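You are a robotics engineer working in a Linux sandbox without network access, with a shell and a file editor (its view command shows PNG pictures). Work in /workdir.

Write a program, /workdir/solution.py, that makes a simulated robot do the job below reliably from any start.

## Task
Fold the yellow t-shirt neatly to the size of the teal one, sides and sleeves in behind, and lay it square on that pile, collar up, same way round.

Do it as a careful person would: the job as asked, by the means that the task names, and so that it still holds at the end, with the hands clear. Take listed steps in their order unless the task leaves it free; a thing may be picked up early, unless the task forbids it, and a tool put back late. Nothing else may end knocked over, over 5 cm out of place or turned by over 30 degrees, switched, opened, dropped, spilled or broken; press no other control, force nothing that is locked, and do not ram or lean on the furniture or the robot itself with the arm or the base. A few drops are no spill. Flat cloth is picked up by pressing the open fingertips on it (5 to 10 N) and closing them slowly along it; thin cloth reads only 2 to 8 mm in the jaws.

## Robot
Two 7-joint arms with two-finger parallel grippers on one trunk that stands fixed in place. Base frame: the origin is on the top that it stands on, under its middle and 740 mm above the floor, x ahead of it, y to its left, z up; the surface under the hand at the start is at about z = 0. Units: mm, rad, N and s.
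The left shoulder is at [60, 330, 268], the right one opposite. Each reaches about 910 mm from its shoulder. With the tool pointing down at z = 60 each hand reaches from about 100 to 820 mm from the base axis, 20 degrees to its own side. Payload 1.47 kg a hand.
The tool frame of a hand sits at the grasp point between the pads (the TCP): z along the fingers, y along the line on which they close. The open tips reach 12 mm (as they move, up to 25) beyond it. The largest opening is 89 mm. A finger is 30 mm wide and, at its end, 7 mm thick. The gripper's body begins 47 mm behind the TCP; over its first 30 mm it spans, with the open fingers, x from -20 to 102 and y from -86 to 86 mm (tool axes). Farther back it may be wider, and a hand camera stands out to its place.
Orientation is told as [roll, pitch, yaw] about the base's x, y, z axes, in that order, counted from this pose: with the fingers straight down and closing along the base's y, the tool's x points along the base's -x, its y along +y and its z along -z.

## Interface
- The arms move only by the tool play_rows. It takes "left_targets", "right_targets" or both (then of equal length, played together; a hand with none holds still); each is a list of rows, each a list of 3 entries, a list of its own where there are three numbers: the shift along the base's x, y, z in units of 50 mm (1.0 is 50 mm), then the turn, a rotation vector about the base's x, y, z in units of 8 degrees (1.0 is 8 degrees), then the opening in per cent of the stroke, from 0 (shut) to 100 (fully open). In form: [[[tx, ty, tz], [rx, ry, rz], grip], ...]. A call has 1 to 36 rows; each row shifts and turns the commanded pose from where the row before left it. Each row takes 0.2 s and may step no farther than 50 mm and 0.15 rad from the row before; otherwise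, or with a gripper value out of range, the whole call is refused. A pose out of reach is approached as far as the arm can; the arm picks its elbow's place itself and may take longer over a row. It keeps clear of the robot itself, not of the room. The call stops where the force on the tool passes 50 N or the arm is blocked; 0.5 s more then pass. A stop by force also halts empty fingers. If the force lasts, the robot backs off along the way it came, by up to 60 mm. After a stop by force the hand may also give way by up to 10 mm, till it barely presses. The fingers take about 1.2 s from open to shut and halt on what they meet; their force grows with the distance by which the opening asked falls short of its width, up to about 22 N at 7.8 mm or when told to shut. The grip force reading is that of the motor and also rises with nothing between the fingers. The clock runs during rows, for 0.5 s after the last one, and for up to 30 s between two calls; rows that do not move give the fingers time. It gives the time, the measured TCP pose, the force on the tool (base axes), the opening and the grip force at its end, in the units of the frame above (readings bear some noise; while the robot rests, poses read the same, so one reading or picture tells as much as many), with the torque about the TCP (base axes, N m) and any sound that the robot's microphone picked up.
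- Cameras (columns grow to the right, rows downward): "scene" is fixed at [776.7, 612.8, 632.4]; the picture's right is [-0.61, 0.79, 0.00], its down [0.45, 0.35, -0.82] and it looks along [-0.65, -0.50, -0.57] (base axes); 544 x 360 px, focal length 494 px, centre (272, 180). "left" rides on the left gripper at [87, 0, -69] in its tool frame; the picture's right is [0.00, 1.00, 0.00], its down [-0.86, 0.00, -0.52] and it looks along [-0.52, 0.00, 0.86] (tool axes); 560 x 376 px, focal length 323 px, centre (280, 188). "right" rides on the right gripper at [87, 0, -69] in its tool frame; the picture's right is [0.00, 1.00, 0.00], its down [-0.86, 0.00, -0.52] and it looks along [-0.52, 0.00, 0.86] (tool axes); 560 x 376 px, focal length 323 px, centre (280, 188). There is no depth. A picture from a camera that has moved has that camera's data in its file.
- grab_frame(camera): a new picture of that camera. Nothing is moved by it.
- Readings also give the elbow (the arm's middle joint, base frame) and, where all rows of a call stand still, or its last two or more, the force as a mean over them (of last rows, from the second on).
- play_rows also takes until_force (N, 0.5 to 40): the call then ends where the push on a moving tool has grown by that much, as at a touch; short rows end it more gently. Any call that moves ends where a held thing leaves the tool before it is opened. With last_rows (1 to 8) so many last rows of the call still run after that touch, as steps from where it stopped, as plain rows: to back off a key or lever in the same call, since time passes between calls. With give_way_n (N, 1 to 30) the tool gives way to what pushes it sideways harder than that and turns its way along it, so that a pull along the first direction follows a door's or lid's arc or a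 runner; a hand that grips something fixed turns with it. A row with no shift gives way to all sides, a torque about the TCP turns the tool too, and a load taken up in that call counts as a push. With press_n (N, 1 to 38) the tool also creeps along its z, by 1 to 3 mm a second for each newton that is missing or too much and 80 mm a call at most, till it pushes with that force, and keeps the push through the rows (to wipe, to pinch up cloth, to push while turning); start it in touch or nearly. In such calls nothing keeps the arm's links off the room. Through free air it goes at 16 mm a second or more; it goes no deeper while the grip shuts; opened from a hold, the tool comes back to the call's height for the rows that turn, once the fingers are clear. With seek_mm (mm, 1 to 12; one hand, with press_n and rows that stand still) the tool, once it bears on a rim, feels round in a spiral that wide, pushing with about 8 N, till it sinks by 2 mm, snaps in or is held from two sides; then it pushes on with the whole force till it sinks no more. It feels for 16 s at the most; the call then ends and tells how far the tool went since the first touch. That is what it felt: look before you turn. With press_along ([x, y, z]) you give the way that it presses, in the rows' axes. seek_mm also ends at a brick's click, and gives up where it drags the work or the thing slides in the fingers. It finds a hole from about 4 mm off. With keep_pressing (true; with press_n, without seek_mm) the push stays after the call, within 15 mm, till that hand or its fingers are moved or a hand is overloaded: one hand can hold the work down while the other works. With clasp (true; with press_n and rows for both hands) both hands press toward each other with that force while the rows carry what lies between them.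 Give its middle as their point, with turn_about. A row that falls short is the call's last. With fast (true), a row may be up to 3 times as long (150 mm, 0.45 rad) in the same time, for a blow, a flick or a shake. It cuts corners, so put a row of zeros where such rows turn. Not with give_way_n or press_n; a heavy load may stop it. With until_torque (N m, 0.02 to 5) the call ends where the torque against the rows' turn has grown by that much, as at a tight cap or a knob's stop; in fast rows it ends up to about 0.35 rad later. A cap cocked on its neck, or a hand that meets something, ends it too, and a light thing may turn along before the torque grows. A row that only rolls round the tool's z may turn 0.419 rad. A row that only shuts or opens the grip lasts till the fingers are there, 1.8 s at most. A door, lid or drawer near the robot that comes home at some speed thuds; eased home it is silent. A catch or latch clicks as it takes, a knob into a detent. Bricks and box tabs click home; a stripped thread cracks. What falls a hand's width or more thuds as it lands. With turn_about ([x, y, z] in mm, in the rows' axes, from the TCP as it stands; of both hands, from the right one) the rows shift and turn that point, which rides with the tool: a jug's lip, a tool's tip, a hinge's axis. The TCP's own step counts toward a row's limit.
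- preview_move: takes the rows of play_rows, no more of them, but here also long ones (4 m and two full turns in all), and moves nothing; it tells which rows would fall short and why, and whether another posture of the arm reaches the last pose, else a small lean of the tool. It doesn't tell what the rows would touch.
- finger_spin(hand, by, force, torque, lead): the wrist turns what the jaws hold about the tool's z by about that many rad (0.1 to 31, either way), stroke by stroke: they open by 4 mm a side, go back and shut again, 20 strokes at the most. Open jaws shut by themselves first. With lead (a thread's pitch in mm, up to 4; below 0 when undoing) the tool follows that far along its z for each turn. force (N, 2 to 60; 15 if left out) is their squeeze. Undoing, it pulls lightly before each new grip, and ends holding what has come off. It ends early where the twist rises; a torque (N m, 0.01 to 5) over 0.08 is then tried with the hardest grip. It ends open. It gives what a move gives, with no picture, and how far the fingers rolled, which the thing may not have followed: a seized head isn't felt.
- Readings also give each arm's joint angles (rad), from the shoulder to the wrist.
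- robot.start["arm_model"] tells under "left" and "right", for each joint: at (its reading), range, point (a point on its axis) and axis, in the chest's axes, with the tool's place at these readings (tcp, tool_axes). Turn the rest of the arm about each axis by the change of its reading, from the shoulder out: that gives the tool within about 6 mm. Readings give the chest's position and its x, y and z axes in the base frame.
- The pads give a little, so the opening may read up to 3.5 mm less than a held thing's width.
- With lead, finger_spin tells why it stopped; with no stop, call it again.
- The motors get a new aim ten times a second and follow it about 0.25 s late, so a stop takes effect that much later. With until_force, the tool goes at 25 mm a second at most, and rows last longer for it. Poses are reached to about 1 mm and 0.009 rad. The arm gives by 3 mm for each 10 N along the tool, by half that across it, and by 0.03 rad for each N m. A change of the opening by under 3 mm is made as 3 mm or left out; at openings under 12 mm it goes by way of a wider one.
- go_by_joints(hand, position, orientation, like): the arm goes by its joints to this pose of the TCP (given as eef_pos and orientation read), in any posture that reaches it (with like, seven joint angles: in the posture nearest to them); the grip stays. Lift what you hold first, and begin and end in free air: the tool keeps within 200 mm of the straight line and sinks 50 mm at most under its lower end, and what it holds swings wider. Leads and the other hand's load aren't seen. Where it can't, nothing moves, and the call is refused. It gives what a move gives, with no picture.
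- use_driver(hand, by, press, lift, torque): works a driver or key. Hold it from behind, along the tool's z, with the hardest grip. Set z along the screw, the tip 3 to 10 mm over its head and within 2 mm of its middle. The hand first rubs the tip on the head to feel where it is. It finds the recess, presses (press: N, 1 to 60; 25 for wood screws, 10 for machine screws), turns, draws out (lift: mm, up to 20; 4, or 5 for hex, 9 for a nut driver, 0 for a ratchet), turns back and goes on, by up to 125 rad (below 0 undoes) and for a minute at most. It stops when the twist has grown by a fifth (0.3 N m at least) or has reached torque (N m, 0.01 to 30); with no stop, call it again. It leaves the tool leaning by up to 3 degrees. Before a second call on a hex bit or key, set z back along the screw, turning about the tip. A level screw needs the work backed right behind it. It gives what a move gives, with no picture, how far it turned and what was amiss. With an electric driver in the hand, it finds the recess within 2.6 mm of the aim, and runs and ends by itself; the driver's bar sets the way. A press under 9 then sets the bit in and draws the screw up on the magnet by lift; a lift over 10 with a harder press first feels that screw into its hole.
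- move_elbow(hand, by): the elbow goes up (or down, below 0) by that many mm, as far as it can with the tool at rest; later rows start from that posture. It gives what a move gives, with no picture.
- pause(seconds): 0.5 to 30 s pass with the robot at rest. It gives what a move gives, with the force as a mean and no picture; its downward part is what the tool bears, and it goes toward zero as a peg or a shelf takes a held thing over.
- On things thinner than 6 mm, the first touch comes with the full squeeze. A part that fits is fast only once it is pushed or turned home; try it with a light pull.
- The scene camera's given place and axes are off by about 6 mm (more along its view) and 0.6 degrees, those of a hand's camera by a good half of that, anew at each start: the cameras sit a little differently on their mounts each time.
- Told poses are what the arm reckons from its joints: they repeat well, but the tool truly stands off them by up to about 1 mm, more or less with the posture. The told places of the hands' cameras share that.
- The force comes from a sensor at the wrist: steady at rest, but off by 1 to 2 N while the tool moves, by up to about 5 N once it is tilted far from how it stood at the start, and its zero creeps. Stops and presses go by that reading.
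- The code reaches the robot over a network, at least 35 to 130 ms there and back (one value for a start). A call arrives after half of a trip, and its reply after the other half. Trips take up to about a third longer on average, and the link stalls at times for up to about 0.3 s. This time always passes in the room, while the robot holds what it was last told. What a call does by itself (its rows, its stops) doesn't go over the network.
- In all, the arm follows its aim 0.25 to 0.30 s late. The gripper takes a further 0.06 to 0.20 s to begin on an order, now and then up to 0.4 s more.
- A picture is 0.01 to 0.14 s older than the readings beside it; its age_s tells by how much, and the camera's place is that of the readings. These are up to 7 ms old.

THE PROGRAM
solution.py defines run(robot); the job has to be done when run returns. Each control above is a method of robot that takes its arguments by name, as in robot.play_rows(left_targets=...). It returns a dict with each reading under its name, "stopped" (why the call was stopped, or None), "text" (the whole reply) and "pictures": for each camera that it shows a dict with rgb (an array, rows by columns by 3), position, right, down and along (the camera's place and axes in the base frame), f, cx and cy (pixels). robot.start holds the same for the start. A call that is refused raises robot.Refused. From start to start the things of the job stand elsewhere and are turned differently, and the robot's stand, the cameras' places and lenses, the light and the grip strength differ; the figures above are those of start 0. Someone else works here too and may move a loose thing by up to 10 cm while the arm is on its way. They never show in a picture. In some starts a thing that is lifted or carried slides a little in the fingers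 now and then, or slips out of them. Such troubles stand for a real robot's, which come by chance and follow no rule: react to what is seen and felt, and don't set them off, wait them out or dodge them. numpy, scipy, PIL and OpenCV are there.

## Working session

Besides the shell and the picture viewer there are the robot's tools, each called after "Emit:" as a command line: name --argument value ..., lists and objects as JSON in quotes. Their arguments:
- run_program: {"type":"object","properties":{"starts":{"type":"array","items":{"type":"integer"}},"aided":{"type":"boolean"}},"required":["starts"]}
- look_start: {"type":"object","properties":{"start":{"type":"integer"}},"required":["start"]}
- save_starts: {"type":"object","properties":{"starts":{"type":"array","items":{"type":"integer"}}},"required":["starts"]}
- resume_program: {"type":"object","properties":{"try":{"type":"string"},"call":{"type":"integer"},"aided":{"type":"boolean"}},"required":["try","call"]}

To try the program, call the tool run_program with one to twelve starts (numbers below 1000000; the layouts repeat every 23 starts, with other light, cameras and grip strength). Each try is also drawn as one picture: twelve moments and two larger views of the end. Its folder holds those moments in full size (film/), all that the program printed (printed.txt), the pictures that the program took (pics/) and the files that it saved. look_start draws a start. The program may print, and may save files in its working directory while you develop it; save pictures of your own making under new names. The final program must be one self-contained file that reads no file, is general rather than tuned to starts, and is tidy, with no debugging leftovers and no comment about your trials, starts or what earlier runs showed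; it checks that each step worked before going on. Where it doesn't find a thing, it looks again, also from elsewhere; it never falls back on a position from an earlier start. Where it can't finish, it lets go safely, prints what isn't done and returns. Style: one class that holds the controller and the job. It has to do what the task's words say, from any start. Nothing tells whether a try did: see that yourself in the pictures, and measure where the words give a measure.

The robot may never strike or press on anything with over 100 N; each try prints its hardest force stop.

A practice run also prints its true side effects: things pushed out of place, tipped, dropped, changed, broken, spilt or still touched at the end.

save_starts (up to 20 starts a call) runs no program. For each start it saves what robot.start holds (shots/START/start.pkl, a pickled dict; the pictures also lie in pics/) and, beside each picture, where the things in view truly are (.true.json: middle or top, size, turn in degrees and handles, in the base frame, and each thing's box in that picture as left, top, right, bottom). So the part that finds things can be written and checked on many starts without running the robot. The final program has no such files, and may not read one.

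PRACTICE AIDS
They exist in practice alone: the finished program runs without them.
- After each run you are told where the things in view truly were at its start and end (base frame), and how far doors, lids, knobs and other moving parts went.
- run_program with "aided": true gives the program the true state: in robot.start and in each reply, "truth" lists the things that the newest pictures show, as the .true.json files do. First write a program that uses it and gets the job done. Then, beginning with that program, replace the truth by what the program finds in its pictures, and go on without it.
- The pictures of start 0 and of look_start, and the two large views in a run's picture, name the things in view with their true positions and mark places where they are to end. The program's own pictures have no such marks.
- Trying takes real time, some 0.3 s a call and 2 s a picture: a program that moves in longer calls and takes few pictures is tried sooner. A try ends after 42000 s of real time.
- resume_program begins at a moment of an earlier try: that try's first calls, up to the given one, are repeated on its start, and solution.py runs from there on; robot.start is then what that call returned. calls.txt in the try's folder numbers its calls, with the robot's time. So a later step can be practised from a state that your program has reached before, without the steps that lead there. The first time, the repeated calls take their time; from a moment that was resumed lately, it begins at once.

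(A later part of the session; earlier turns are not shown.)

```bash
cd /workdir; ls; wc -l main.py devtail.py; sed -n 1,420p main.py
```

```text
base.py
dev.py
devtail.py
ed.py
exp.py
m.sh
main.py
main_008.py
main_010.py
main_014.py
main_015.py
main_v0.py
mi.sh
mk.py
mm.sh
mock0.py
mon.log
mon.sh
mosaic.py
pics
pk.py
reach.json
runs
sheet.py
shots
sim
solution.py
start0
t009.py
t011.py
t012.py
t_fold.py
t_rec.py
t_rec2.py
t_room.py
t_stack.py
t_table.py
view
viz.py
 1468 main.py
  174 devtail.py
 1642 total
"""Spread the yellow t-shirt, fold it to the size of the teal one and lay it on that pile.

Places and directions on the table are complex numbers, x + iy in mm.  Places on the shirt are
u + iv: u across from its middle, v down from its collar.  A Frame maps the one to the other.
"""
import contextlib
import itertools
from collections import namedtuple

import cv2
import numpy as np
from scipy.ndimage import distance_transform_edt
from scipy.spatial import cKDTree
from scipy.spatial.transform import Rotation

HANDS = ("left", "right")
OTHER = {"left": "right", "right": "left"}
SIDE = {"left": 1, "right": -1}
DOWN = np.diag([-1.0, 1.0, -1.0])
STROKE = 89.0
TIP = 24.0
TIP_BY_GAP = (22, 44, 62, 89), (24.5, 23.3, 20.0, 12.0)
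FINGER = 7.0
HOVER = 75.0
PILE_TOP = 42.0
PILE_RIM = 10 + 14j
POSTURE = [-0.87, -0.58, 0.0, 2.29, 0.0, 1.43, 0.0]

CELL = 2.0
CORNER = -200 - 900j
GRID = CORNER + CELL * (np.arange(640)[:, None] + 1j * np.arange(1000))

COLLAR, SHOULDER, SLEEVE, CUFF, ARMPIT, HEM = 49 + 0j, 140 + 44j, 248 + 112j, 204 + 196j, 160 + 186j, 158 + 437j
HALF = np.array([10j, COLLAR, 55 + 12j, SHOULDER, SLEEVE, CUFF, ARMPIT, HEM])
PATTERN = np.r_[HALF, -HALF[:0:-1].conj()]

# One half of the table area that the shirt brushes over when it is laid down behind two hands.
DIAGONAL_DRAPE = np.array([250 + 20j, 170 - 310j])
SLEEVE_DRAPE = np.array([240 + 20j, 240 - 60j, 170 - 90j, 170 - 330j])
SIDE_DRAPE = np.array([190 + 20j, 220 - 300j, 170 - 400j])
HEM_DRAPE = np.array([160 + 20j, 160 - 225j, 215 - 225j, 225 - 360j, 130 - 422j])

Pose = namedtuple("Pose", "at height yaw lean gap", defaults=(None, None, None, None, None))
Grasp = namedtuple("Grasp", "edge out depth gap")
Plan = namedtuple("Plan", "grasps level flight carry")
Lay = namedtuple("Lay", "cost grasps frame side span drape swap", defaults=[False])
View = namedtuple("View", "seen cloth ink teal rim")
Top = namedtuple("Top", "frame size rim printed")


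class Hitch(Exception):
    """A step did not work out."""


class Frame(namedtuple("Frame", "origin turn")):
    def world(self, w):
        return self.origin + self.turn * w

    def local(self, z):
        return (z - self.origin) / self.turn

    def pick(self, index):
        return Frame(self.origin[index], self.turn[index])

    def off(self, other):
        """How far this frame is from another, counting a radian as 150 mm."""
        return np.abs(self.origin - other.origin) + 150 * np.abs(self.turn - other.turn)

    def advanced(self, shift, angle):
        """This frame after a steady motion, given in its own axes."""
        return Frame(self.world(shift * np.exp(0.5j * angle) * np.sinc(angle / 2 / np.pi)), self.turn * np.exp(1j * angle))

    def motion_to(self, goal):
        angle = np.angle(goal.turn / self.turn)
        return self.local(goal.origin) * np.exp(-0.5j * angle) / np.sinc(angle / 2 / np.pi), angle


def unit(z):
    return z / np.maximum(np.abs(z), 1e-9)


def along(z, direction):
    return (z * np.conj(direction)).real


def across(z, direction):
    return (z * np.conj(direction)).imag


def flank(w, side):
    return side * np.real(w) + 1j * np.imag(w)


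def xy(z):
    return np.stack([np.real(z), np.imag(z)], -1)


def nearest(angle, to, period=2 * np.pi):
    return to + (angle - to + period / 2) % period - period / 2


def short(margin, wanted=0.0):
    return np.maximum(wanted - margin, 0.0)


def pinch_cost(margin):
    return short(margin, 12) + 0.1 * short(margin, 70)


def best_few(cost, frames, count):
    """Indices of the cheapest frames that differ clearly from one another."""
    cost, found = cost.copy(), []
    for _ in range(count):
        found.append(cost.argmin())
        cost[frames.off(frames.pick(found[-1])) < 80] = np.inf
    return found


def off_segment(z, a, b):
    return np.abs(a + (b - a) * np.clip(((z - a) / (b - a + 1e-9)).real, 0, 1) - z)


def trace(polygon, step):
    """Evenly spaced points round a closed polygon."""
    loop = np.r_[polygon, polygon[:1]]
    length = np.r_[0, np.cumsum(np.abs(np.diff(loop)))]
    return np.interp(np.arange(0, length[-1] - step / 2, step), length, loop)


def cells(z):
    k = (np.asarray(z) - CORNER) / CELL
    return (np.rint(k.real).astype(int).clip(0, GRID.shape[0] - 1),
            np.rint(k.imag).astype(int).clip(0, GRID.shape[1] - 1))


def paint(polygon):
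    rows, columns = cells(polygon)
    return cv2.fillPoly(np.zeros(GRID.shape, np.uint8), [np.c_[columns, rows].astype(np.int32)], 1) > 0


def morph(mask, operation, size):
    disc = cv2.getStructuringElement(cv2.MORPH_ELLIPSE, (int(size / CELL) | 1,) * 2)
    return cv2.morphologyEx(mask.astype(np.uint8), operation, disc) > 0


def outline(mask):
    """The anticlockwise rim of the largest patch in a map, or None."""
    contours = cv2.findContours(mask.astype(np.uint8), cv2.RETR_EXTERNAL, cv2.CHAIN_APPROX_NONE)[0]
    contour = max(contours, key=cv2.contourArea, default=None)
    if contour is None or cv2.contourArea(contour) * CELL ** 2 < 900:
        return None
    rim = GRID[contour[:, 0, 1], contour[:, 0, 0]]
    rim = (np.roll(rim, 1) + rim + np.roll(rim, -1)) / 3
    return trace(rim if across(np.roll(rim, -1), rim).sum() > 0 else rim[::-1], 4.0)


def corners(rim, reach=7, least=0.6):
    """Place, outward direction and sharpness of the convex corners of a rim."""
    ahead, behind = unit(np.roll(rim, -reach) - rim), unit(rim - np.roll(rim, reach))
    bend = np.angle(ahead * behind.conj())
    peak = np.max([np.roll(bend, k) for k in range(-reach, reach + 1)], axis=0)
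    return [(rim[k], unit(behind[k] - ahead[k]), bend[k]) for k in np.nonzero((bend == peak) & (bend > least))[0]]


def register(rim, shape, frame, limits=(30, 20, 14, 10, 8, 8)):
    """Move a frame so that the polygon lies on the rim; gives the frame and the rim points that agree."""
    points = trace(shape, 4.0)
    tangents, tree = unit(np.roll(points, -1) - np.roll(points, 1)), cKDTree(xy(points))
    heading = unit(np.roll(rim, -3) - np.roll(rim, 3))
    for limit in limits:
        w = frame.local(rim)
        distance, k = tree.query(xy(w))
        agree = (distance < limit) & (along(heading / frame.turn, tangents[k]) > 0.9)
        if agree.sum() < 10:
            break
        w, k = w[agree], k[agree]
        middle, normal = w.mean(), 1j * tangents[k]
        system = np.c_[normal.real, normal.imag, along(1j * (w - middle), normal) / 100]
        step = np.linalg.solve(system.T @ system + np.eye(3), system.T @ along(w - points[k], normal))
        twist = np.exp(1j * step[2] / 100)
        frame = Frame(frame.world(middle * (1 - twist) + step[0] + 1j * step[1]), frame.turn * twist)
    return frame, agree


class ShirtFolder:
    PRESS = 7.0
    SIDE_GRASP = (20.0, 34.0)
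    HEM_GRASP = (24.0, 40.0)
    PACKET_GRASP = (45.0, 62.0)
    PACKET_WIPE = 0.7
    CORNER_GRASP = (34.0, 50.0)
    WIPE = 1.0
    ROLL = 0.0
    ARC = 0.33
    ALLOW = 3.0
    HALF_ALLOW = 6.0
    HALF_ARC = 0.3
    HALF_WIPE = 1.0
    LEAN = 0.0
    TILT = 0.12
    INSET = 24.0
    SWING = 1.5
    GYRATION = 140.0
    SLIDE_PRESS = 8.0
    PACKET_TRUST = 5.0
    END = 1
    PEEL = 110.0
    OVERSHOOT = 0.0
    DRAG = 15.0
    DROP = 22.0
    PARITY = 40.0
    MISFIT = 45.0
    FLAW = 22.0
    REFOLDS = 2
    STEPS = 30

    def __init__(self, robot):
        self.robot = robot
        self.state = robot.start
        self.base = {h: complex(*robot.start["arm_model"][h]["point"][0][:2]) for h in HANDS}
        self.gap = {h: STROKE for h in HANDS}
        self.holding = set()
        self.edges = []
        self.pile = None
        self.home = None
        self.touched = False
        self.stacked = False
        self.seat = None
        self.neat = False
        self.size = None
        self.view = None
        self.spot = None
        self.ends = []
        self.draws = 0
        self.lays = 0
        self.swaps = 0
        self.restarts = 0
        self.attempts = []
        self.retry = 0
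        self.refolds = 0
        self.unfit = []
        self.frame = None
        self.folds = []

    # ------------------------------------------------------------------ moving

    def bearing(self, hand, at):
        return np.angle(at - self.base[hand])

    def tool(self, hand):
        """Measured place and rotation of the tool frame."""
        turn = Rotation.from_euler("xyz", self.state[hand + "_orientation"]).as_matrix() @ DOWN
        return np.array(self.state[hand + "_eef_pos"], float), turn

    def pose(self, hand):
        """Measured pose: the fingertips' place, the side the camera is on and the way the fingers lean."""
        place, turn = self.tool(hand)
        tip = place + TIP * turn[:, 2]
        at = complex(*tip[:2])
        lean = unit(complex(*turn[:2, 2])) * np.arccos(np.clip(-turn[2, 2], -1, 1))
        upright = Rotation.from_rotvec([-lean.imag, lean.real, 0]).apply(turn[:, 0])
        wound = self.bearing(hand, at) + SIDE[hand] * self.state[hand + "_joint angles"][6]
        return Pose(at, tip[2], nearest(np.arctan2(upright[1], upright[0]), wound), lean, self.gap[hand])

    @staticmethod
    def tool_at(pose):
        turn = Rotation.from_rotvec([pose.lean.imag, -pose.lean.real, 0]) * Rotation.from_euler("z", pose.yaw + np.pi)
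        turn = turn.as_matrix() @ DOWN
        return np.r_[xy(pose.at), pose.height] - TIP * turn[:, 2], turn

    def stretch_lean(self, hand, at, height):
        """The least lean of the fingers away from the arm's base with which the arm reaches a place."""
        lean = np.radians(np.arange(71))
        out = abs(at - self.base[hand]) - 271 * np.sin(lean) - 76 * np.cos(lean)
        wrist = np.hypot(out, height - 268 + 271 * np.cos(lean) - 76 * np.sin(lean))
        return lean[np.argmin(wrist.clip(615))] * unit(at - self.base[hand])

    def complete(self, hand, path):
        """Fill what the poses of a path leave open from the pose before; the lean comes from the reach."""
        poses = [self.pose(hand)]
        for pose in path:
            lean = pose.lean
            pose = Pose(*(old if new is None else new for new, old in zip(pose, poses[-1])))
            if lean is None:
                pose = pose._replace(lean=self.stretch_lean(hand, pose.at, pose.height))
            poses.append(pose)
        return poses

    def rows(self, paths, step, turn, dwell=0):
        """Rows for play_rows that take the hands along paths of equally many poses."""
        poses = {h: self.complete(h, path) for h, path in paths.items()}
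        rows = {h: [] for h in paths}
        last = {h: self.tool(h) for h in paths}
        for k in range(len(next(iter(paths.values())))):
            legs = {h: (poses[h][k], poses[h][k + 1]) for h in paths}
            count = int(max(max(np.hypot(abs(b.at - a.at), b.height - a.height) / step,
                                (abs(b.yaw - a.yaw) + abs(b.lean - a.lean)) / turn) for a, b in legs.values())) + 1
            for (h, (a, b)), share in itertools.product(legs.items(), np.arange(1, count + 1) / count):
                place, rotation = self.tool_at(Pose(*(p + (q - p) * share for p, q in zip(a, b))))
                spin = Rotation.from_matrix(rotation @ last[h][1].T).as_rotvec(degrees=True)
                rows[h].append([((place - last[h][0]) / 50).tolist(), (spin / 8).tolist(), float(b.gap / STROKE * 100)])
                last[h] = place, rotation
        return {h: r + [[[0, 0, 0], [0, 0, 0], r[-1][2]]] * dwell for h, r in rows.items()}

    def play(self, rows, **options):
        """Run rows, in as many calls as it takes; False if cloth that merely clung to empty fingers ended them early."""
        for k in range(0, len(next(iter(rows.values()))), 36):
            part = {h: r[k:k + 36] for h, r in rows.items()}
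            self.state = self.robot.play_rows(**{h + "_targets": r for h, r in part.items()}, **options)
            self.gap.update({h: r[-1][2] * STROKE / 100 for h, r in part.items()})
            if self.state["stopped"]:
                if "until_force" in options:
                    break
                if self.holding or "left the tool" not in self.state["stopped"]:
                    raise Hitch(self.state["stopped"])
                return False
        return True

    def move(self, paths, step=45.0, dwell=0, **options):
        """Follow the paths; checks that the hands arrived and still hold what they held."""
        poses = {h: self.complete(h, path) for h, path in paths.items()}
        self.touched |= any(self.off_pile(pose.at) < 200 for hand in self.holding & set(poses) for pose in poses[hand])
        if not self.play(self.rows(paths, step, 0.135, dwell), **options):
            track = np.array([[(*xy(p.at), p.height) for p in path] for path in poses.values()])
            now = np.array([[(*xy(p.at), p.height)] for p in map(self.pose, poses)])
            legs, done = np.diff(track, axis=1), now - track[:, :-1]
            detour = np.linalg.norm(done, axis=2) + np.linalg.norm(legs - done, axis=2) - np.linalg.norm(legs, axis=2)
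            return self.move({h: path[detour.sum(axis=0).argmin() + 1:] for h, path in poses.items()}, step, dwell, **options)
        for hand in self.holding:
            if self.gap[hand] == 0 and self.state[hand + "_gripper_width"] < 0.7:
                raise Hitch(f"the cloth slipped from the {hand} hand")
        for hand, path in poses.items():
            now = self.pose(hand)
            if not options and np.hypot(abs(now.at - path[-1].at), now.height - path[-1].height) > 30:
                raise Hitch(f"the {hand} hand fell short")

    def feasible(self, paths):
        rows = self.rows(paths, 400.0, 1.0)
        try:
            reply = self.robot.preview_move(**{h + "_targets": r[:36] for h, r in rows.items()})
        except self.robot.Refused:
            return True
        return "fall short" not in reply["text"]

    def swing(self, hand, start, end, heights):
        """Poses at the given heights on the way from one place to another, round the arm's base and the mast."""
        base, poses = self.base[hand], []
        for k, height in enumerate(heights):
            share = (k + 1) / (len(heights) + 1)
            radius = np.interp(share, (0, 1), (abs(start - base), abs(end - base)))
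            angle = np.interp(share, (0, 1), (self.bearing(hand, start), self.bearing(hand, end)))
            at = base + max(radius, 250) * np.exp(1j * angle)
            poses.append(Pose(max(at.real, min(170, 340 - 1.2 * abs(at.imag))) + 1j * at.imag, height))
        return poses

    def raised(self, hand, height, shift=0j):
        """The pose of a hand at another height, leaning no less than the reach demands."""
        now = self.pose(hand)
        return Pose(now.at + shift, height, lean=max(now.lean, self.stretch_lean(hand, now.at + shift, height), key=abs))

    def flight(self, hand, goal):
        """Poses that take a hand to a goal, well above the table."""
        now, goal = self.pose(hand), self.complete(hand, [goal])[-1]
        path, shares = [self.raised(hand, max(now.height, HOVER + 25))], np.array([1, 2]) / 3
        heights = np.maximum(now.height + (goal.height - now.height) * shares, HOVER + 45)
        for share, pose in zip(shares, self.swing(hand, now.at, goal.at, heights)):
            lean = max(now.lean + (goal.lean - now.lean) * share, self.stretch_lean(hand, *pose[:2]), key=abs)
            path.append(pose._replace(yaw=now.yaw + (goal.yaw - now.yaw) * share, lean=lean, gap=goal.gap))
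        return path + [goal]

    def rest(self, hand):
        angle = SIDE[hand] * np.radians(50)
        return Pose(self.base[hand] + 310 * np.exp(1j * angle), 300.0, angle, 0j, STROKE)

    def approach(self, goals, then=None):
        """Flight paths to the goals if they, and the paths to follow, can be run; an idle hand makes way."""
        paths = {h: self.flight(h, goal) + (then[h] if then else []) for h, goal in goals.items()}
        idle = [h for h in HANDS if h not in goals and h not in self.holding]
        for hand in idle:
            paths[hand] = self.flight(hand, self.rest(hand)) + [Pose()] * (len(paths[OTHER[hand]]) - 4)
        return {h: path[:4] for h, path in paths.items()} if self.feasible(paths) else None

    def fly(self, goals):
        paths = self.approach(goals)
        if paths is None and not self.holding:
            self.park()
            paths = self.approach(goals)
        if paths is None:
            raise Hitch("no clear way for the arms")
        self.move(paths)

    def park(self):
        """Take both hands out of the way and the arms into their usual posture."""
        for hands in (HANDS, HANDS[:1], HANDS[1:]):
            low = {h: [self.raised(h, HOVER + 50)] for h in hands if self.pose(h).height < HOVER}
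            try:
                if low:
                    self.move(low)
            except Hitch:
                for hand in low:
                    with contextlib.suppress(self.robot.Refused):
                        self.state = self.robot.move_elbow(hand=hand, by=300)
        for hands in (HANDS, HANDS[:1], HANDS[1:], HANDS[:1]):
            paths = {h: self.flight(h, self.rest(h)) for h in hands if not self.resting(h)}
            if paths and self.feasible(paths):
                with contextlib.suppress(Hitch):
                    self.move(paths)
        for hand in sorted(HANDS, key=lambda h: abs(self.pose(h).at - self.base[h])):
            if not self.resting(hand) or np.abs(np.subtract(self.state[hand + "_joint angles"], POSTURE)).max() > 0.3:
                place, turn = self.tool_at(self.rest(hand))
                with contextlib.suppress(self.robot.Refused):
                    self.state = self.robot.go_by_joints(hand=hand, position=place.tolist(), like=POSTURE,
                                                         orientation=Rotation.from_matrix(turn @ DOWN).as_euler("xyz").tolist())

    def resting(self, hand):
        return abs(self.pose(hand).at - self.rest(hand).at) < 20

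    # ------------------------------------------------------------------ seeing

    def picture(self, hand, level=0.0):
```

```bash
cd /workdir; sed -n 420,800p main.py
```

```text
    def picture(self, hand, level=0.0):
        """Maps of one camera's colours on the plane at a height, and of where they are valid."""
        shot = self.robot.grab_frame(camera=hand)["pictures"][hand]
        rgb = np.asarray(shot["rgb"], np.float32)
        rays = np.dstack([GRID.real, GRID.imag, np.full(GRID.shape, level)]) - shot["position"]
        depth = np.maximum(rays @ shot["along"], 1.0)
        columns = (shot["cx"] - 0.5 + shot["f"] * (rays @ shot["right"]) / depth).astype(np.float32)
        rows = (shot["cy"] - 0.5 + shot["f"] * (rays @ shot["down"]) / depth).astype(np.float32)
        free = np.ones(rgb.shape[:2], np.float32)
        if self.gap[hand] < STROKE - 5:
            free[212:] = 0
        finger = np.array([[0, 376], [30, 340], [100, 232], [160, 232], [182, 310], [155, 376]])
        cv2.fillPoly(free, [finger, finger * [-1, 1] + [rgb.shape[1], 0]], 0)
        return cv2.remap(rgb, columns, rows, cv2.INTER_LINEAR) + 4, cv2.remap(free, columns, rows, cv2.INTER_LINEAR) > 0.99

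    def interpret(self, pictures):
        """Sort the colours of pictures into yellow cloth, its print and the teal shirt."""
        votes, count = np.zeros((3,) + GRID.shape), 0
        for rgb, valid in pictures:
            red, green, blue = np.log(cv2.GaussianBlur(rgb, (0, 0), 0.7)).transpose(2, 0, 1)
            warmth, yellowness = red - green, green - blue - 0.7 * (red - green)
            wood = valid & (warmth > 0.05) & (yellowness < 0.55)
            level = np.clip(np.median(yellowness[wood]), 0.15, 0.4) if wood.any() else 0.28
            lit = np.maximum(red, green) > np.log(45)
            yellow = (yellowness > level + 0.33) & (warmth > 0.03) & (red > np.log(28))
            ink = lit & (((warmth > 0.62) & (yellowness < 0.3)) | (green - blue < 0.24))
            votes += np.stack([yellow, ink, (warmth < -0.3) & (green > np.log(30))]) * valid
            count = count + valid
        yellow, ink, teal = votes > 0.49 * np.maximum(count, 1)
        yellow = morph(yellow & (self.on_table(GRID) > -12), cv2.MORPH_OPEN, 6)
        ink &= morph(yellow, cv2.MORPH_CLOSE, 64)
        rim = outline(morph(yellow | ink, cv2.MORPH_CLOSE, 10))
        cloth = np.zeros(GRID.shape, bool) if rim is None else paint(rim)
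        return View(count > 0, cloth, ink & cloth, teal & ~cloth, rim)

    def lookout(self, hand, at, height, back=40.0):
        """A pose, so far back towards the arm's base, from which the camera sees a place above the fingers."""
        base, out = self.base[hand], unit(at - self.base[hand])
        spot = base + np.clip(abs(at - base) - back, 260, 640) * out
        spot = max(spot.real, min(200, 400 - 1.2 * abs(spot.imag))) + 1j * spot.imag
        sight = at - spot - 42 * out
        lean = np.radians(22) * out + unit(sight) * np.arctan2(abs(sight), height + 120)
        lean += out * short(along(lean, out), abs(self.stretch_lean(hand, spot, height)))
        return Pose(spot, height, self.bearing(hand, at), lean, STROKE)

    def nearer_hand(self, at):
        return min(HANDS, key=lambda h: abs(abs(at - self.base[h]) - 400))

    def look(self, at, level=3.0, height=500.0):
        """Map the shirt round a place, from further poses for as long as part of it is out of sight."""
        hand, pictures = self.nearer_hand(at), []
        for attempt in range(4):
            self.fly({hand: self.lookout(hand, at, height)})
            pictures.append(self.picture(hand, level))
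            view = self.view = self.interpret(pictures)
            if view.rim is None:
                break
            hidden = morph(view.cloth, cv2.MORPH_DILATE, 16) & ~view.seen
            if not hidden.any():
                break
            at = GRID[hidden].mean() + 70j * unit(at - self.base[hand]) * (attempt - 1) * (attempt > 0)
        return view

    def survey(self):
        """Look over the whole table for its edges, the pile and the shirt."""
        pictures, views = [], []
        for spot, lean in ((340 + 200j, 31), (310 + 560j, 35), (570 + 200j, 40)):
            spots = {"left": spot, "right": spot.conjugate()}
            self.fly({h: Pose(at, 480.0, self.bearing(h, at), np.radians(lean) * unit(at - self.base[h]), STROKE)
                      for h, at in spots.items()})
            pictures += [self.picture(h) for h in HANDS]
        self.edges = []
        self.find_edges(pictures, [self.interpret([p]) for p in pictures])
        view = self.interpret(pictures)
        teal = outline(view.teal & (self.on_table(GRID) > 0))
        if teal is None or view.rim is None:
            raise Hitch("the shirt or the pile is not to be seen")
        self.find_pile(teal.mean())
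        self.spot = view.rim.mean()

    def find_edges(self, pictures, views):
        """The table's edges are the long straight lines where the brightness falls away from the robot."""
        places, falls = [], []
        for (rgb, valid), view in zip(pictures, views):
            light = cv2.GaussianBlur(cv2.medianBlur(np.log(rgb[::2, ::2, 0]), 5), (0, 0), 1)
            fall = -(np.gradient(light, axis=0) + 1j * np.gradient(light, axis=1))
            bare = morph(valid, cv2.MORPH_ERODE, 36) & ~morph(view.cloth | view.teal, cv2.MORPH_DILATE, 70)
            keep = bare[::2, ::2] & (np.abs(fall) > 0.02)
            places.append(GRID[::2, ::2][keep])
            falls.append(unit(fall[keep]) * np.minimum(np.abs(fall[keep]) / 0.05, 1))
        places, falls = np.concatenate(places), np.concatenate(falls)

        def strongest(normal):
            distance, vote = along(places, normal), along(falls, normal)
            keep = (np.abs(vote) > 0.96 * np.abs(falls)) & (distance > 250) & (self.on_table(places) > -20)
            votes = np.convolve(np.bincount((distance[keep] / 4).astype(int), vote[keep], 400), np.ones(3), "same")
            return votes.max(), normal, 4.0 * votes.argmax() + 2

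        _, normal, distance = max((strongest(np.exp(1j * a)) for a in np.radians(np.arange(-120, 121))), key=lambda e: e[0])
        self.edges.append((normal, distance))
        for side in (1j, -1j, -1):
            votes, side_normal, side_distance = strongest(normal * side)
            if votes > 150:
                self.edges.append((side_normal, side_distance))

    def top_shirt(self, at):
        """Frame, size and outline of the top shirt of the pile, or None; its middle is at 0, its collar towards -v."""
        hand = self.nearer_hand(at)
        for back in (40, 100, -20):
            self.fly({hand: self.lookout(hand, at, 330.0, back)})
            view = self.interpret([self.picture(hand, PILE_TOP + (12 if self.stacked else -4))])
            plain = view.cloth & ~view.ink if self.stacked else view.teal & (self.on_table(GRID) > -20)
            rim = outline(morph(plain, cv2.MORPH_CLOSE, 12))
            if rim is None:
                continue
            hull = cv2.convexHull(xy(rim).astype(np.float32))
            top, at = paint(hull[:, 0] @ [1, 1j]), rim.mean()
            printed = GRID[morph(top, cv2.MORPH_ERODE, 24) & ~plain & ~(view.cloth & ~view.ink)]
            middle, size, angle = cv2.minAreaRect(hull)
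            if (morph(top, cv2.MORPH_DILATE, 12) & ~view.seen).any() or min(size) < 150 or not len(printed):
                continue
            middle, turn = complex(*middle), np.exp(1j * np.radians(angle))
            quarter = max(range(4), key=lambda k: ((printed.mean() - middle) / (turn * 1j ** k)).imag)
            return Top(Frame(middle, turn * 1j ** quarter), complex(*(size[::-1] if quarter % 2 else size)), rim, printed)
        return None

    def find_pile(self, at):
        """Measure the pile; while part of it is covered, it is taken to be where it was."""
        top = self.top_shirt(at)
        if top is None and self.pile is None:
            raise Hitch("the pile cannot be measured")
        if top and self.stacked:
            self.pile = top.frame.advanced(*self.seat)
        elif top and self.pile is None:
            self.pile, self.home, self.size = top.frame, top.frame, top.size + PILE_RIM
        elif top and abs(top.size + PILE_RIM - self.size) < 16:
            self.pile = top.frame

    def track_pile(self):
        """Measure the pile again; if someone else has moved it, its place has moved with it."""
        before = self.pile
        self.find_pile(before.origin)
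        if not self.touched and self.pile.off(before) > 15:
            self.home = Frame(self.home.origin + self.pile.origin - before.origin, self.home.turn * self.pile.turn / before.turn)
        self.touched = False

    def recognise(self, ends):
        """Score and frame of the best fit of the pattern: to all the cloth, or to what lies behind the ends let go last."""
        view = self.view
        if ends:
            line = unit(ends[1] - ends[0])
            line *= np.sign(across(GRID[view.cloth].mean() - ends[0], line))
        inner = GRID[paint(500 + PATTERN)][::37] - 500
        inner = inner[np.abs(inner.real) < 150]
        rim = view.rim[self.on_table(view.rim) > 6]
        best = (-np.inf, None)
        for (place, out, _), (corner, bisector, _) in itertools.product(corners(view.rim), corners(trace(PATTERN, 4.0), least=1.1)):
            frame, agree = register(rim, PATTERN, Frame(place - out / bisector * corner, out / bisector))
            spots = frame.world(inner)
            missing = (self.on_table(spots) > 6) & ~view.cloth[cells(spots)]
            score = agree.sum() - missing.sum()
            if ends:
                score = max(score, agree[across(rim - ends[0], line) > 25].sum() - missing[across(spots - ends[0], line) > 50].sum())
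            if 4.0 * score > best[0]:
                best = (4.0 * score, frame)
        return best

    # ------------------------------------------------------------------ room and reach

    def on_table(self, z):
        return np.min([distance - along(z, normal) for normal, distance in self.edges] or [np.abs(z) * 0 + 999], axis=0)

    def off_pile(self, z):
        w = self.pile.local(z)
        x, y = np.abs(w.real) - self.size.real / 2, np.abs(w.imag) - self.size.imag / 2
        return np.hypot(np.maximum(x, 0), np.maximum(y, 0)) + np.minimum(np.maximum(x, y), 0) - 8

    def off_feet(self, z):
        return np.min([np.abs(z - 10) - 55] + [np.abs(z - base) - 65 for base in self.base.values()], axis=0)

    def clear(self, z):
        return np.minimum(self.off_pile(z), self.off_feet(z))

    def brushing(self, frame, half):
        """How far cloth would reach into the pile if it covered a symmetric polygon."""
        rim = trace(np.r_[half, -half[::-1].conj()], 50.0)
        return short(np.min([self.off_pile(frame.world(w)) for w in np.r_[rim, (rim[::4] + rim.mean()) / 2]], axis=0), 10)

    def reach(self, hand, z, far=740.0):
        radius = np.abs(z - self.base[hand])
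        return np.min([radius - 205, far - radius, np.abs(z) - 130, np.abs(z - self.base[OTHER[hand]]) - 230,
                       np.real(z) - np.minimum(110, 180 - 1.2 * SIDE[hand] * np.imag(z))], axis=0)

    def pinchable(self, hand, z):
        return np.min([self.reach(hand, z), self.on_table(z) - 22, self.clear(z) - 18], axis=0)

    def apart(self, left, right):
        """By how much the arms clear each other with their hands at these places."""
        a, b = self.base["left"], self.base["right"]
        gap = np.minimum(off_segment(left, b, right), off_segment(right, a, left))
        crossed = (across(b - a, left - a) * across(right - a, left - a) < 0) & \
                  (across(a - b, right - b) * across(left - b, right - b) < 0)
        return np.where(crossed, -gap, gap) - 125

    def by_both(self, left, right):
        return np.min([self.pinchable("left", left), self.pinchable("right", right), self.apart(left, right)], axis=0)

    def by_either(self, *places):
        return np.max([np.min([self.pinchable(h, z) for z in places], axis=0) for h in HANDS], axis=0)

    def by_pair(self, *stages):
        """Margin of the better way to give two hands the pairs of places, one pair after the other."""
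        return np.maximum(np.min([self.by_both(a, b) for a, b in stages], axis=0),
                          np.min([self.by_both(b, a) for a, b in stages], axis=0))

    @staticmethod
    def placements(step=15, side=450):
        x, y, angle = np.meshgrid(np.arange(60, 750, step), np.arange(-side, side + 1, step), np.radians(np.arange(0, 360, 10)))
        return Frame((x + 1j * y).ravel(), np.exp(1j * angle.ravel()))

    # ------------------------------------------------------------------ handling cloth

    def yaws(self, hand, path, closings, slack):
        """Yaws along a path that close the jaws along the given lines, or within slack of them, the best first."""
        bearings = np.array([self.bearing(hand, pose.at) for pose in path])
        chain = [np.angle(1j * closings[0])]
        for closing in closings[1:]:
            chain.append(nearest(np.angle(1j * closing), chain[-1], np.pi))
        twists = sorted((np.array(chain) + k * np.pi - bearings for k in range(-2, 3)), key=lambda t: np.abs(t).max())
        limit = 3.0 - min(slack, 1) / 2
        return [bearings + np.r_[t[0], np.clip(t[1:], -limit, limit)] for t in twists if abs(t[0]) < 3.0 and np.abs(t).max() < 3.0 + slack]

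    def hands_clear(self, left, right):
        """Whether the arms, the grippers and their cameras keep off each other in two poses."""
        parts, radii = np.array([0, 80, 40j, -40j]), np.array([52, 30, 26, 26])
        a, b = (pose.at + np.exp(1j * pose.yaw) * parts for pose in (left, right))
        return (np.abs(a[:, None] - b) > radii[:, None] + radii + 8).all() and self.apart(left.at, right.at) > -50

    @staticmethod
    def jaw(grasp):
        """Where the fingers meet when they have pinched up the cloth."""
        return grasp.edge - grasp.out * (grasp.depth - FINGER)

    def footing(self, grasp):
        """The height of what the fingers press on for a grasp, or None if they would hit the pile's edge."""
        inner, outer = (self.off_pile(grasp.edge + grasp.out * (reach - grasp.depth + np.array([15j, -15j])))
                        for reach in (-FINGER / 2, grasp.gap + 1.5 * FINGER))
        return PILE_TOP if inner.max() < -14 else 0.0 if min(inner.min(), outer.min()) > 2 else None

    def plan_take(self, grasps, carry, closings, slack=0.0, tilt=0.0):
        """The flight to some grasps and the carry that is to follow, with yaws that the arms can run, or None."""
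        level, *others = {self.footing(grasp) for grasp in grasps.values()}
        if level is None or others:
            return None
        paths = {h: [Pose(g.edge + g.out * (g.gap / 2 + FINGER / 2 - g.depth), level, lean=-g.out * tilt if tilt else None, gap=g.gap)] + carry.get(h, [])
                 for h, g in grasps.items()}
        for choice in itertools.product(*(self.yaws(h, paths[h], [g.out] + closings.get(h, []), slack) for h, g in grasps.items())):
            turned = {h: [p._replace(yaw=y) for p, y in zip(paths[h], yaws)] for h, yaws in zip(grasps, choice)}
            if len(grasps) == 2 and not all(self.hands_clear(*poses) for poses in zip(*turned.values())):
                continue
            flight = self.approach({h: path[0]._replace(height=level + HOVER) for h, path in turned.items()}, turned)
            if flight:
                return Plan(grasps, level, flight, {h: [p._replace(gap=0.0) for p in path[1:]] for h, path in turned.items()})
        return None

    def take(self, plan, thickness, trust):
        """Fly to the grasps, correct them from close by as far as that can be trusted, and pinch; gives the corrections."""
        grasps, level, flight, _ = plan
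        self.move(flight)
        errors = {h: self.sight(h, grasps[h].edge, level + thickness / 2) for h in grasps}
        errors = {h: unit(error) * min(abs(error), trust) for h, error in errors.items()}
        self.move({h: [flight[h][-1]._replace(at=flight[h][-1].at + errors[h], height=level + thickness + rest) for rest in (25, 12, 4, 0)]
                   for h in grasps})
        self.pinch(grasps)
        return errors

    def sight(self, hand, spot, level):
        """From close by, how far the edge of the cloth lies from where the map has it."""
        close = self.interpret([self.picture(hand, level)])
        row, column = cells(spot)
        maps = [np.pad((2 * view.cloth - 1.0) * view.seen, size)[row:row + 2 * size + 1, column:column + 2 * size + 1]
                for view, size in ((close, 38), (self.view, 25))]
        match = cv2.matchTemplate(*(m.astype(np.float32) for m in maps), cv2.TM_CCORR)
        area = cv2.matchTemplate(*(np.abs(m).astype(np.float32) for m in maps), cv2.TM_CCORR)
        shifts = CELL * (np.arange(-13, 14)[:, None] + 1j * np.arange(-13, 14))
        match = match / np.maximum(area, 500) - 0.002 * np.abs(shifts)
        if match.max() < 0.55:
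            raise Hitch("the shirt is not where it was")
        return shifts.flat[match.argmax()]

    def press(self, hands, force):
        """Lower the fingertips until they bear on what is under them."""
        for _ in range(6):
            self.play({h: [[[0, 0, 0], [0, 0, 0], float(self.gap[h] / STROKE * 100)]] * 4 for h in hands}, press_n=force)
            if min(self.state[h + "_contact_force"][2] for h in hands) > force / 2:
                return
        raise Hitch("the fingers found nothing to press on")

    def pinch(self, grasps):
        """Press the open tips on the table and sweep the outer finger up to the inner one."""
        for _ in range(3):
            self.press(grasps, self.PRESS)
            rows, count = {}, int(max(self.gap[h] for h in grasps) / 8) + 1
            for hand, grasp in grasps.items():
                gaps = np.linspace(self.gap[hand], 0, count + 1)
                sweep = max(gaps[0] - FINGER, 0) / 2 / count
                rises = np.diff(np.interp(gaps, *TIP_BY_GAP)) - sweep * short(along(self.pose(hand).lean, grasp.out))
                rows[hand] = [[(np.r_[xy(-grasp.out * sweep), rise] / 50).tolist(), [0, 0, 0], float(gap / STROKE * 100)]
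                              for gap, rise in zip(gaps[1:], rises)] + [[[0, 0, 0], [0, 0, 0], 0]] * 2
            try:
                self.play(rows, press_n=self.PRESS)
            except Hitch:
                self.gap.update({h: self.state[h + "_gripper_width"] for h in grasps})
                continue
            self.holding |= set(grasps)
            if min(self.state[h + "_gripper_width"] for h in grasps) > 0.7:
                return
            break
        raise Hitch("the fingers caught no cloth")

    def release(self, tabs):
        """Open the jaws and stroke each pinched-up tab flat, the way and length given."""
        self.holding -= set(tabs)
        self.move({h: [Pose(lean=self.pose(h).lean, gap=30.0)] for h in tabs}, dwell=1)
        self.move({h: [self.raised(h, self.pose(h).height + rise, tab) for rise in (3, HOVER)] for h, tab in tabs.items()}, step=30.0)

    def let_go(self):
        """Lay down whatever still hangs from a hand, open the jaws and raise the hands."""
        held = [h for h in self.holding if self.state[h + "_gripper_width"] > 0.7 and self.pose(h).height > 70]
        self.holding = set(held[:1])
        free = [h for h in HANDS if h not in self.holding]
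        with contextlib.suppress(Hitch):
            self.move({h: [Pose(lean=self.pose(h).lean, gap=45.0)] for h in free}, dwell=2)
            for hand in held[:1]:
                self.move({OTHER[hand]: self.flight(OTHER[hand], self.rest(OTHER[hand]))})
                self.draw_out(hand)
        self.holding = set()
        with contextlib.suppress(Hitch):
            self.move({h: [Pose(lean=self.pose(h).lean, gap=45.0)] for h in HANDS}, dwell=2)
            self.park()

    # ------------------------------------------------------------------ spreading

    def tip_grasp(self, tip):
        inner = GRID[self.view.cloth & (np.abs(GRID - tip) < 45)].mean()
        return Grasp(tip, unit(tip - inner), *self.CORNER_GRASP)

    def tips(self):
        """Grasps at the tips of the cloth, those that stand out most first."""
        middle = GRID[self.view.cloth].mean()
        found = sorted(corners(self.view.rim, least=0.4), key=lambda c: -abs(c[0] - middle) - 30 * c[2])
        return [self.tip_grasp(place) for place, _, _ in found]

    def lanes(self, hand):
        """The best few strips of table along which a hand can draw out the shirt, each as start and end."""
        lanes = self.placements()
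        keep = self.pinchable(hand, lanes.world(270)) > -30
        lanes = Frame(lanes.origin[keep], lanes.turn[keep])
        start, end = lanes.world(-270), lanes.world(270)
        cost = 2 * short(self.reach(hand, start, 700), 20) + 2 * short(self.reach(hand, lanes.origin), 20)
        cost += 2 * pinch_cost(self.pinchable(hand, end)) + 0.02 * np.abs(lanes.origin - 400)
        for length in (300, 400, 500):
            tail = lanes.world(270 - length)
            cost += pinch_cost(self.by_pair((end, tail)) if length > 450 else self.by_either(tail))
            cost += 0.5 * (short(self.on_table(tail), 110) + short(self.clear(tail), 100))
        cost += 0.5 * (short(self.on_table(start), 60) + short(self.clear(lanes.world(110)), 60))
        cost += 2 * self.brushing(Frame(end, -1j * lanes.turn), np.array([30, 95 - 300j, 95 - 560j]))
        return [(start[k], end[k]) for k in best_few(cost, lanes, 4)]

    def draw_out(self, hand, grasp=None):
        """Let the shirt hang from one hand and draw it out on the table; False if the arm cannot."""
        now = self.pose(hand)
        at = self.jaw(grasp) if grasp else now.at
        for start, end in self.lanes(hand):
            lift = at + 0.3 * (self.spot - at) if self.reach(hand, at + 0.3 * (self.spot - at)) > 0 else at
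            path = [Pose(at, max(now.height * (not grasp), 200.0)), Pose(lift, 520.0)] + self.swing(hand, lift, start, (590.0, 590.0))
            path += [Pose(start, 590.0), Pose(start, 520.0), Pose(end + 0.15 * (start - end), 70.0), Pose(end, 10.0)]
            if grasp:
                closings = [grasp.out * unit((p.at - self.base[hand]) / (at - self.base[hand])) for p in path]
                plan = self.plan_take({hand: grasp}, {hand: path}, {hand: closings}, slack=9.0)
                if plan is None:
```

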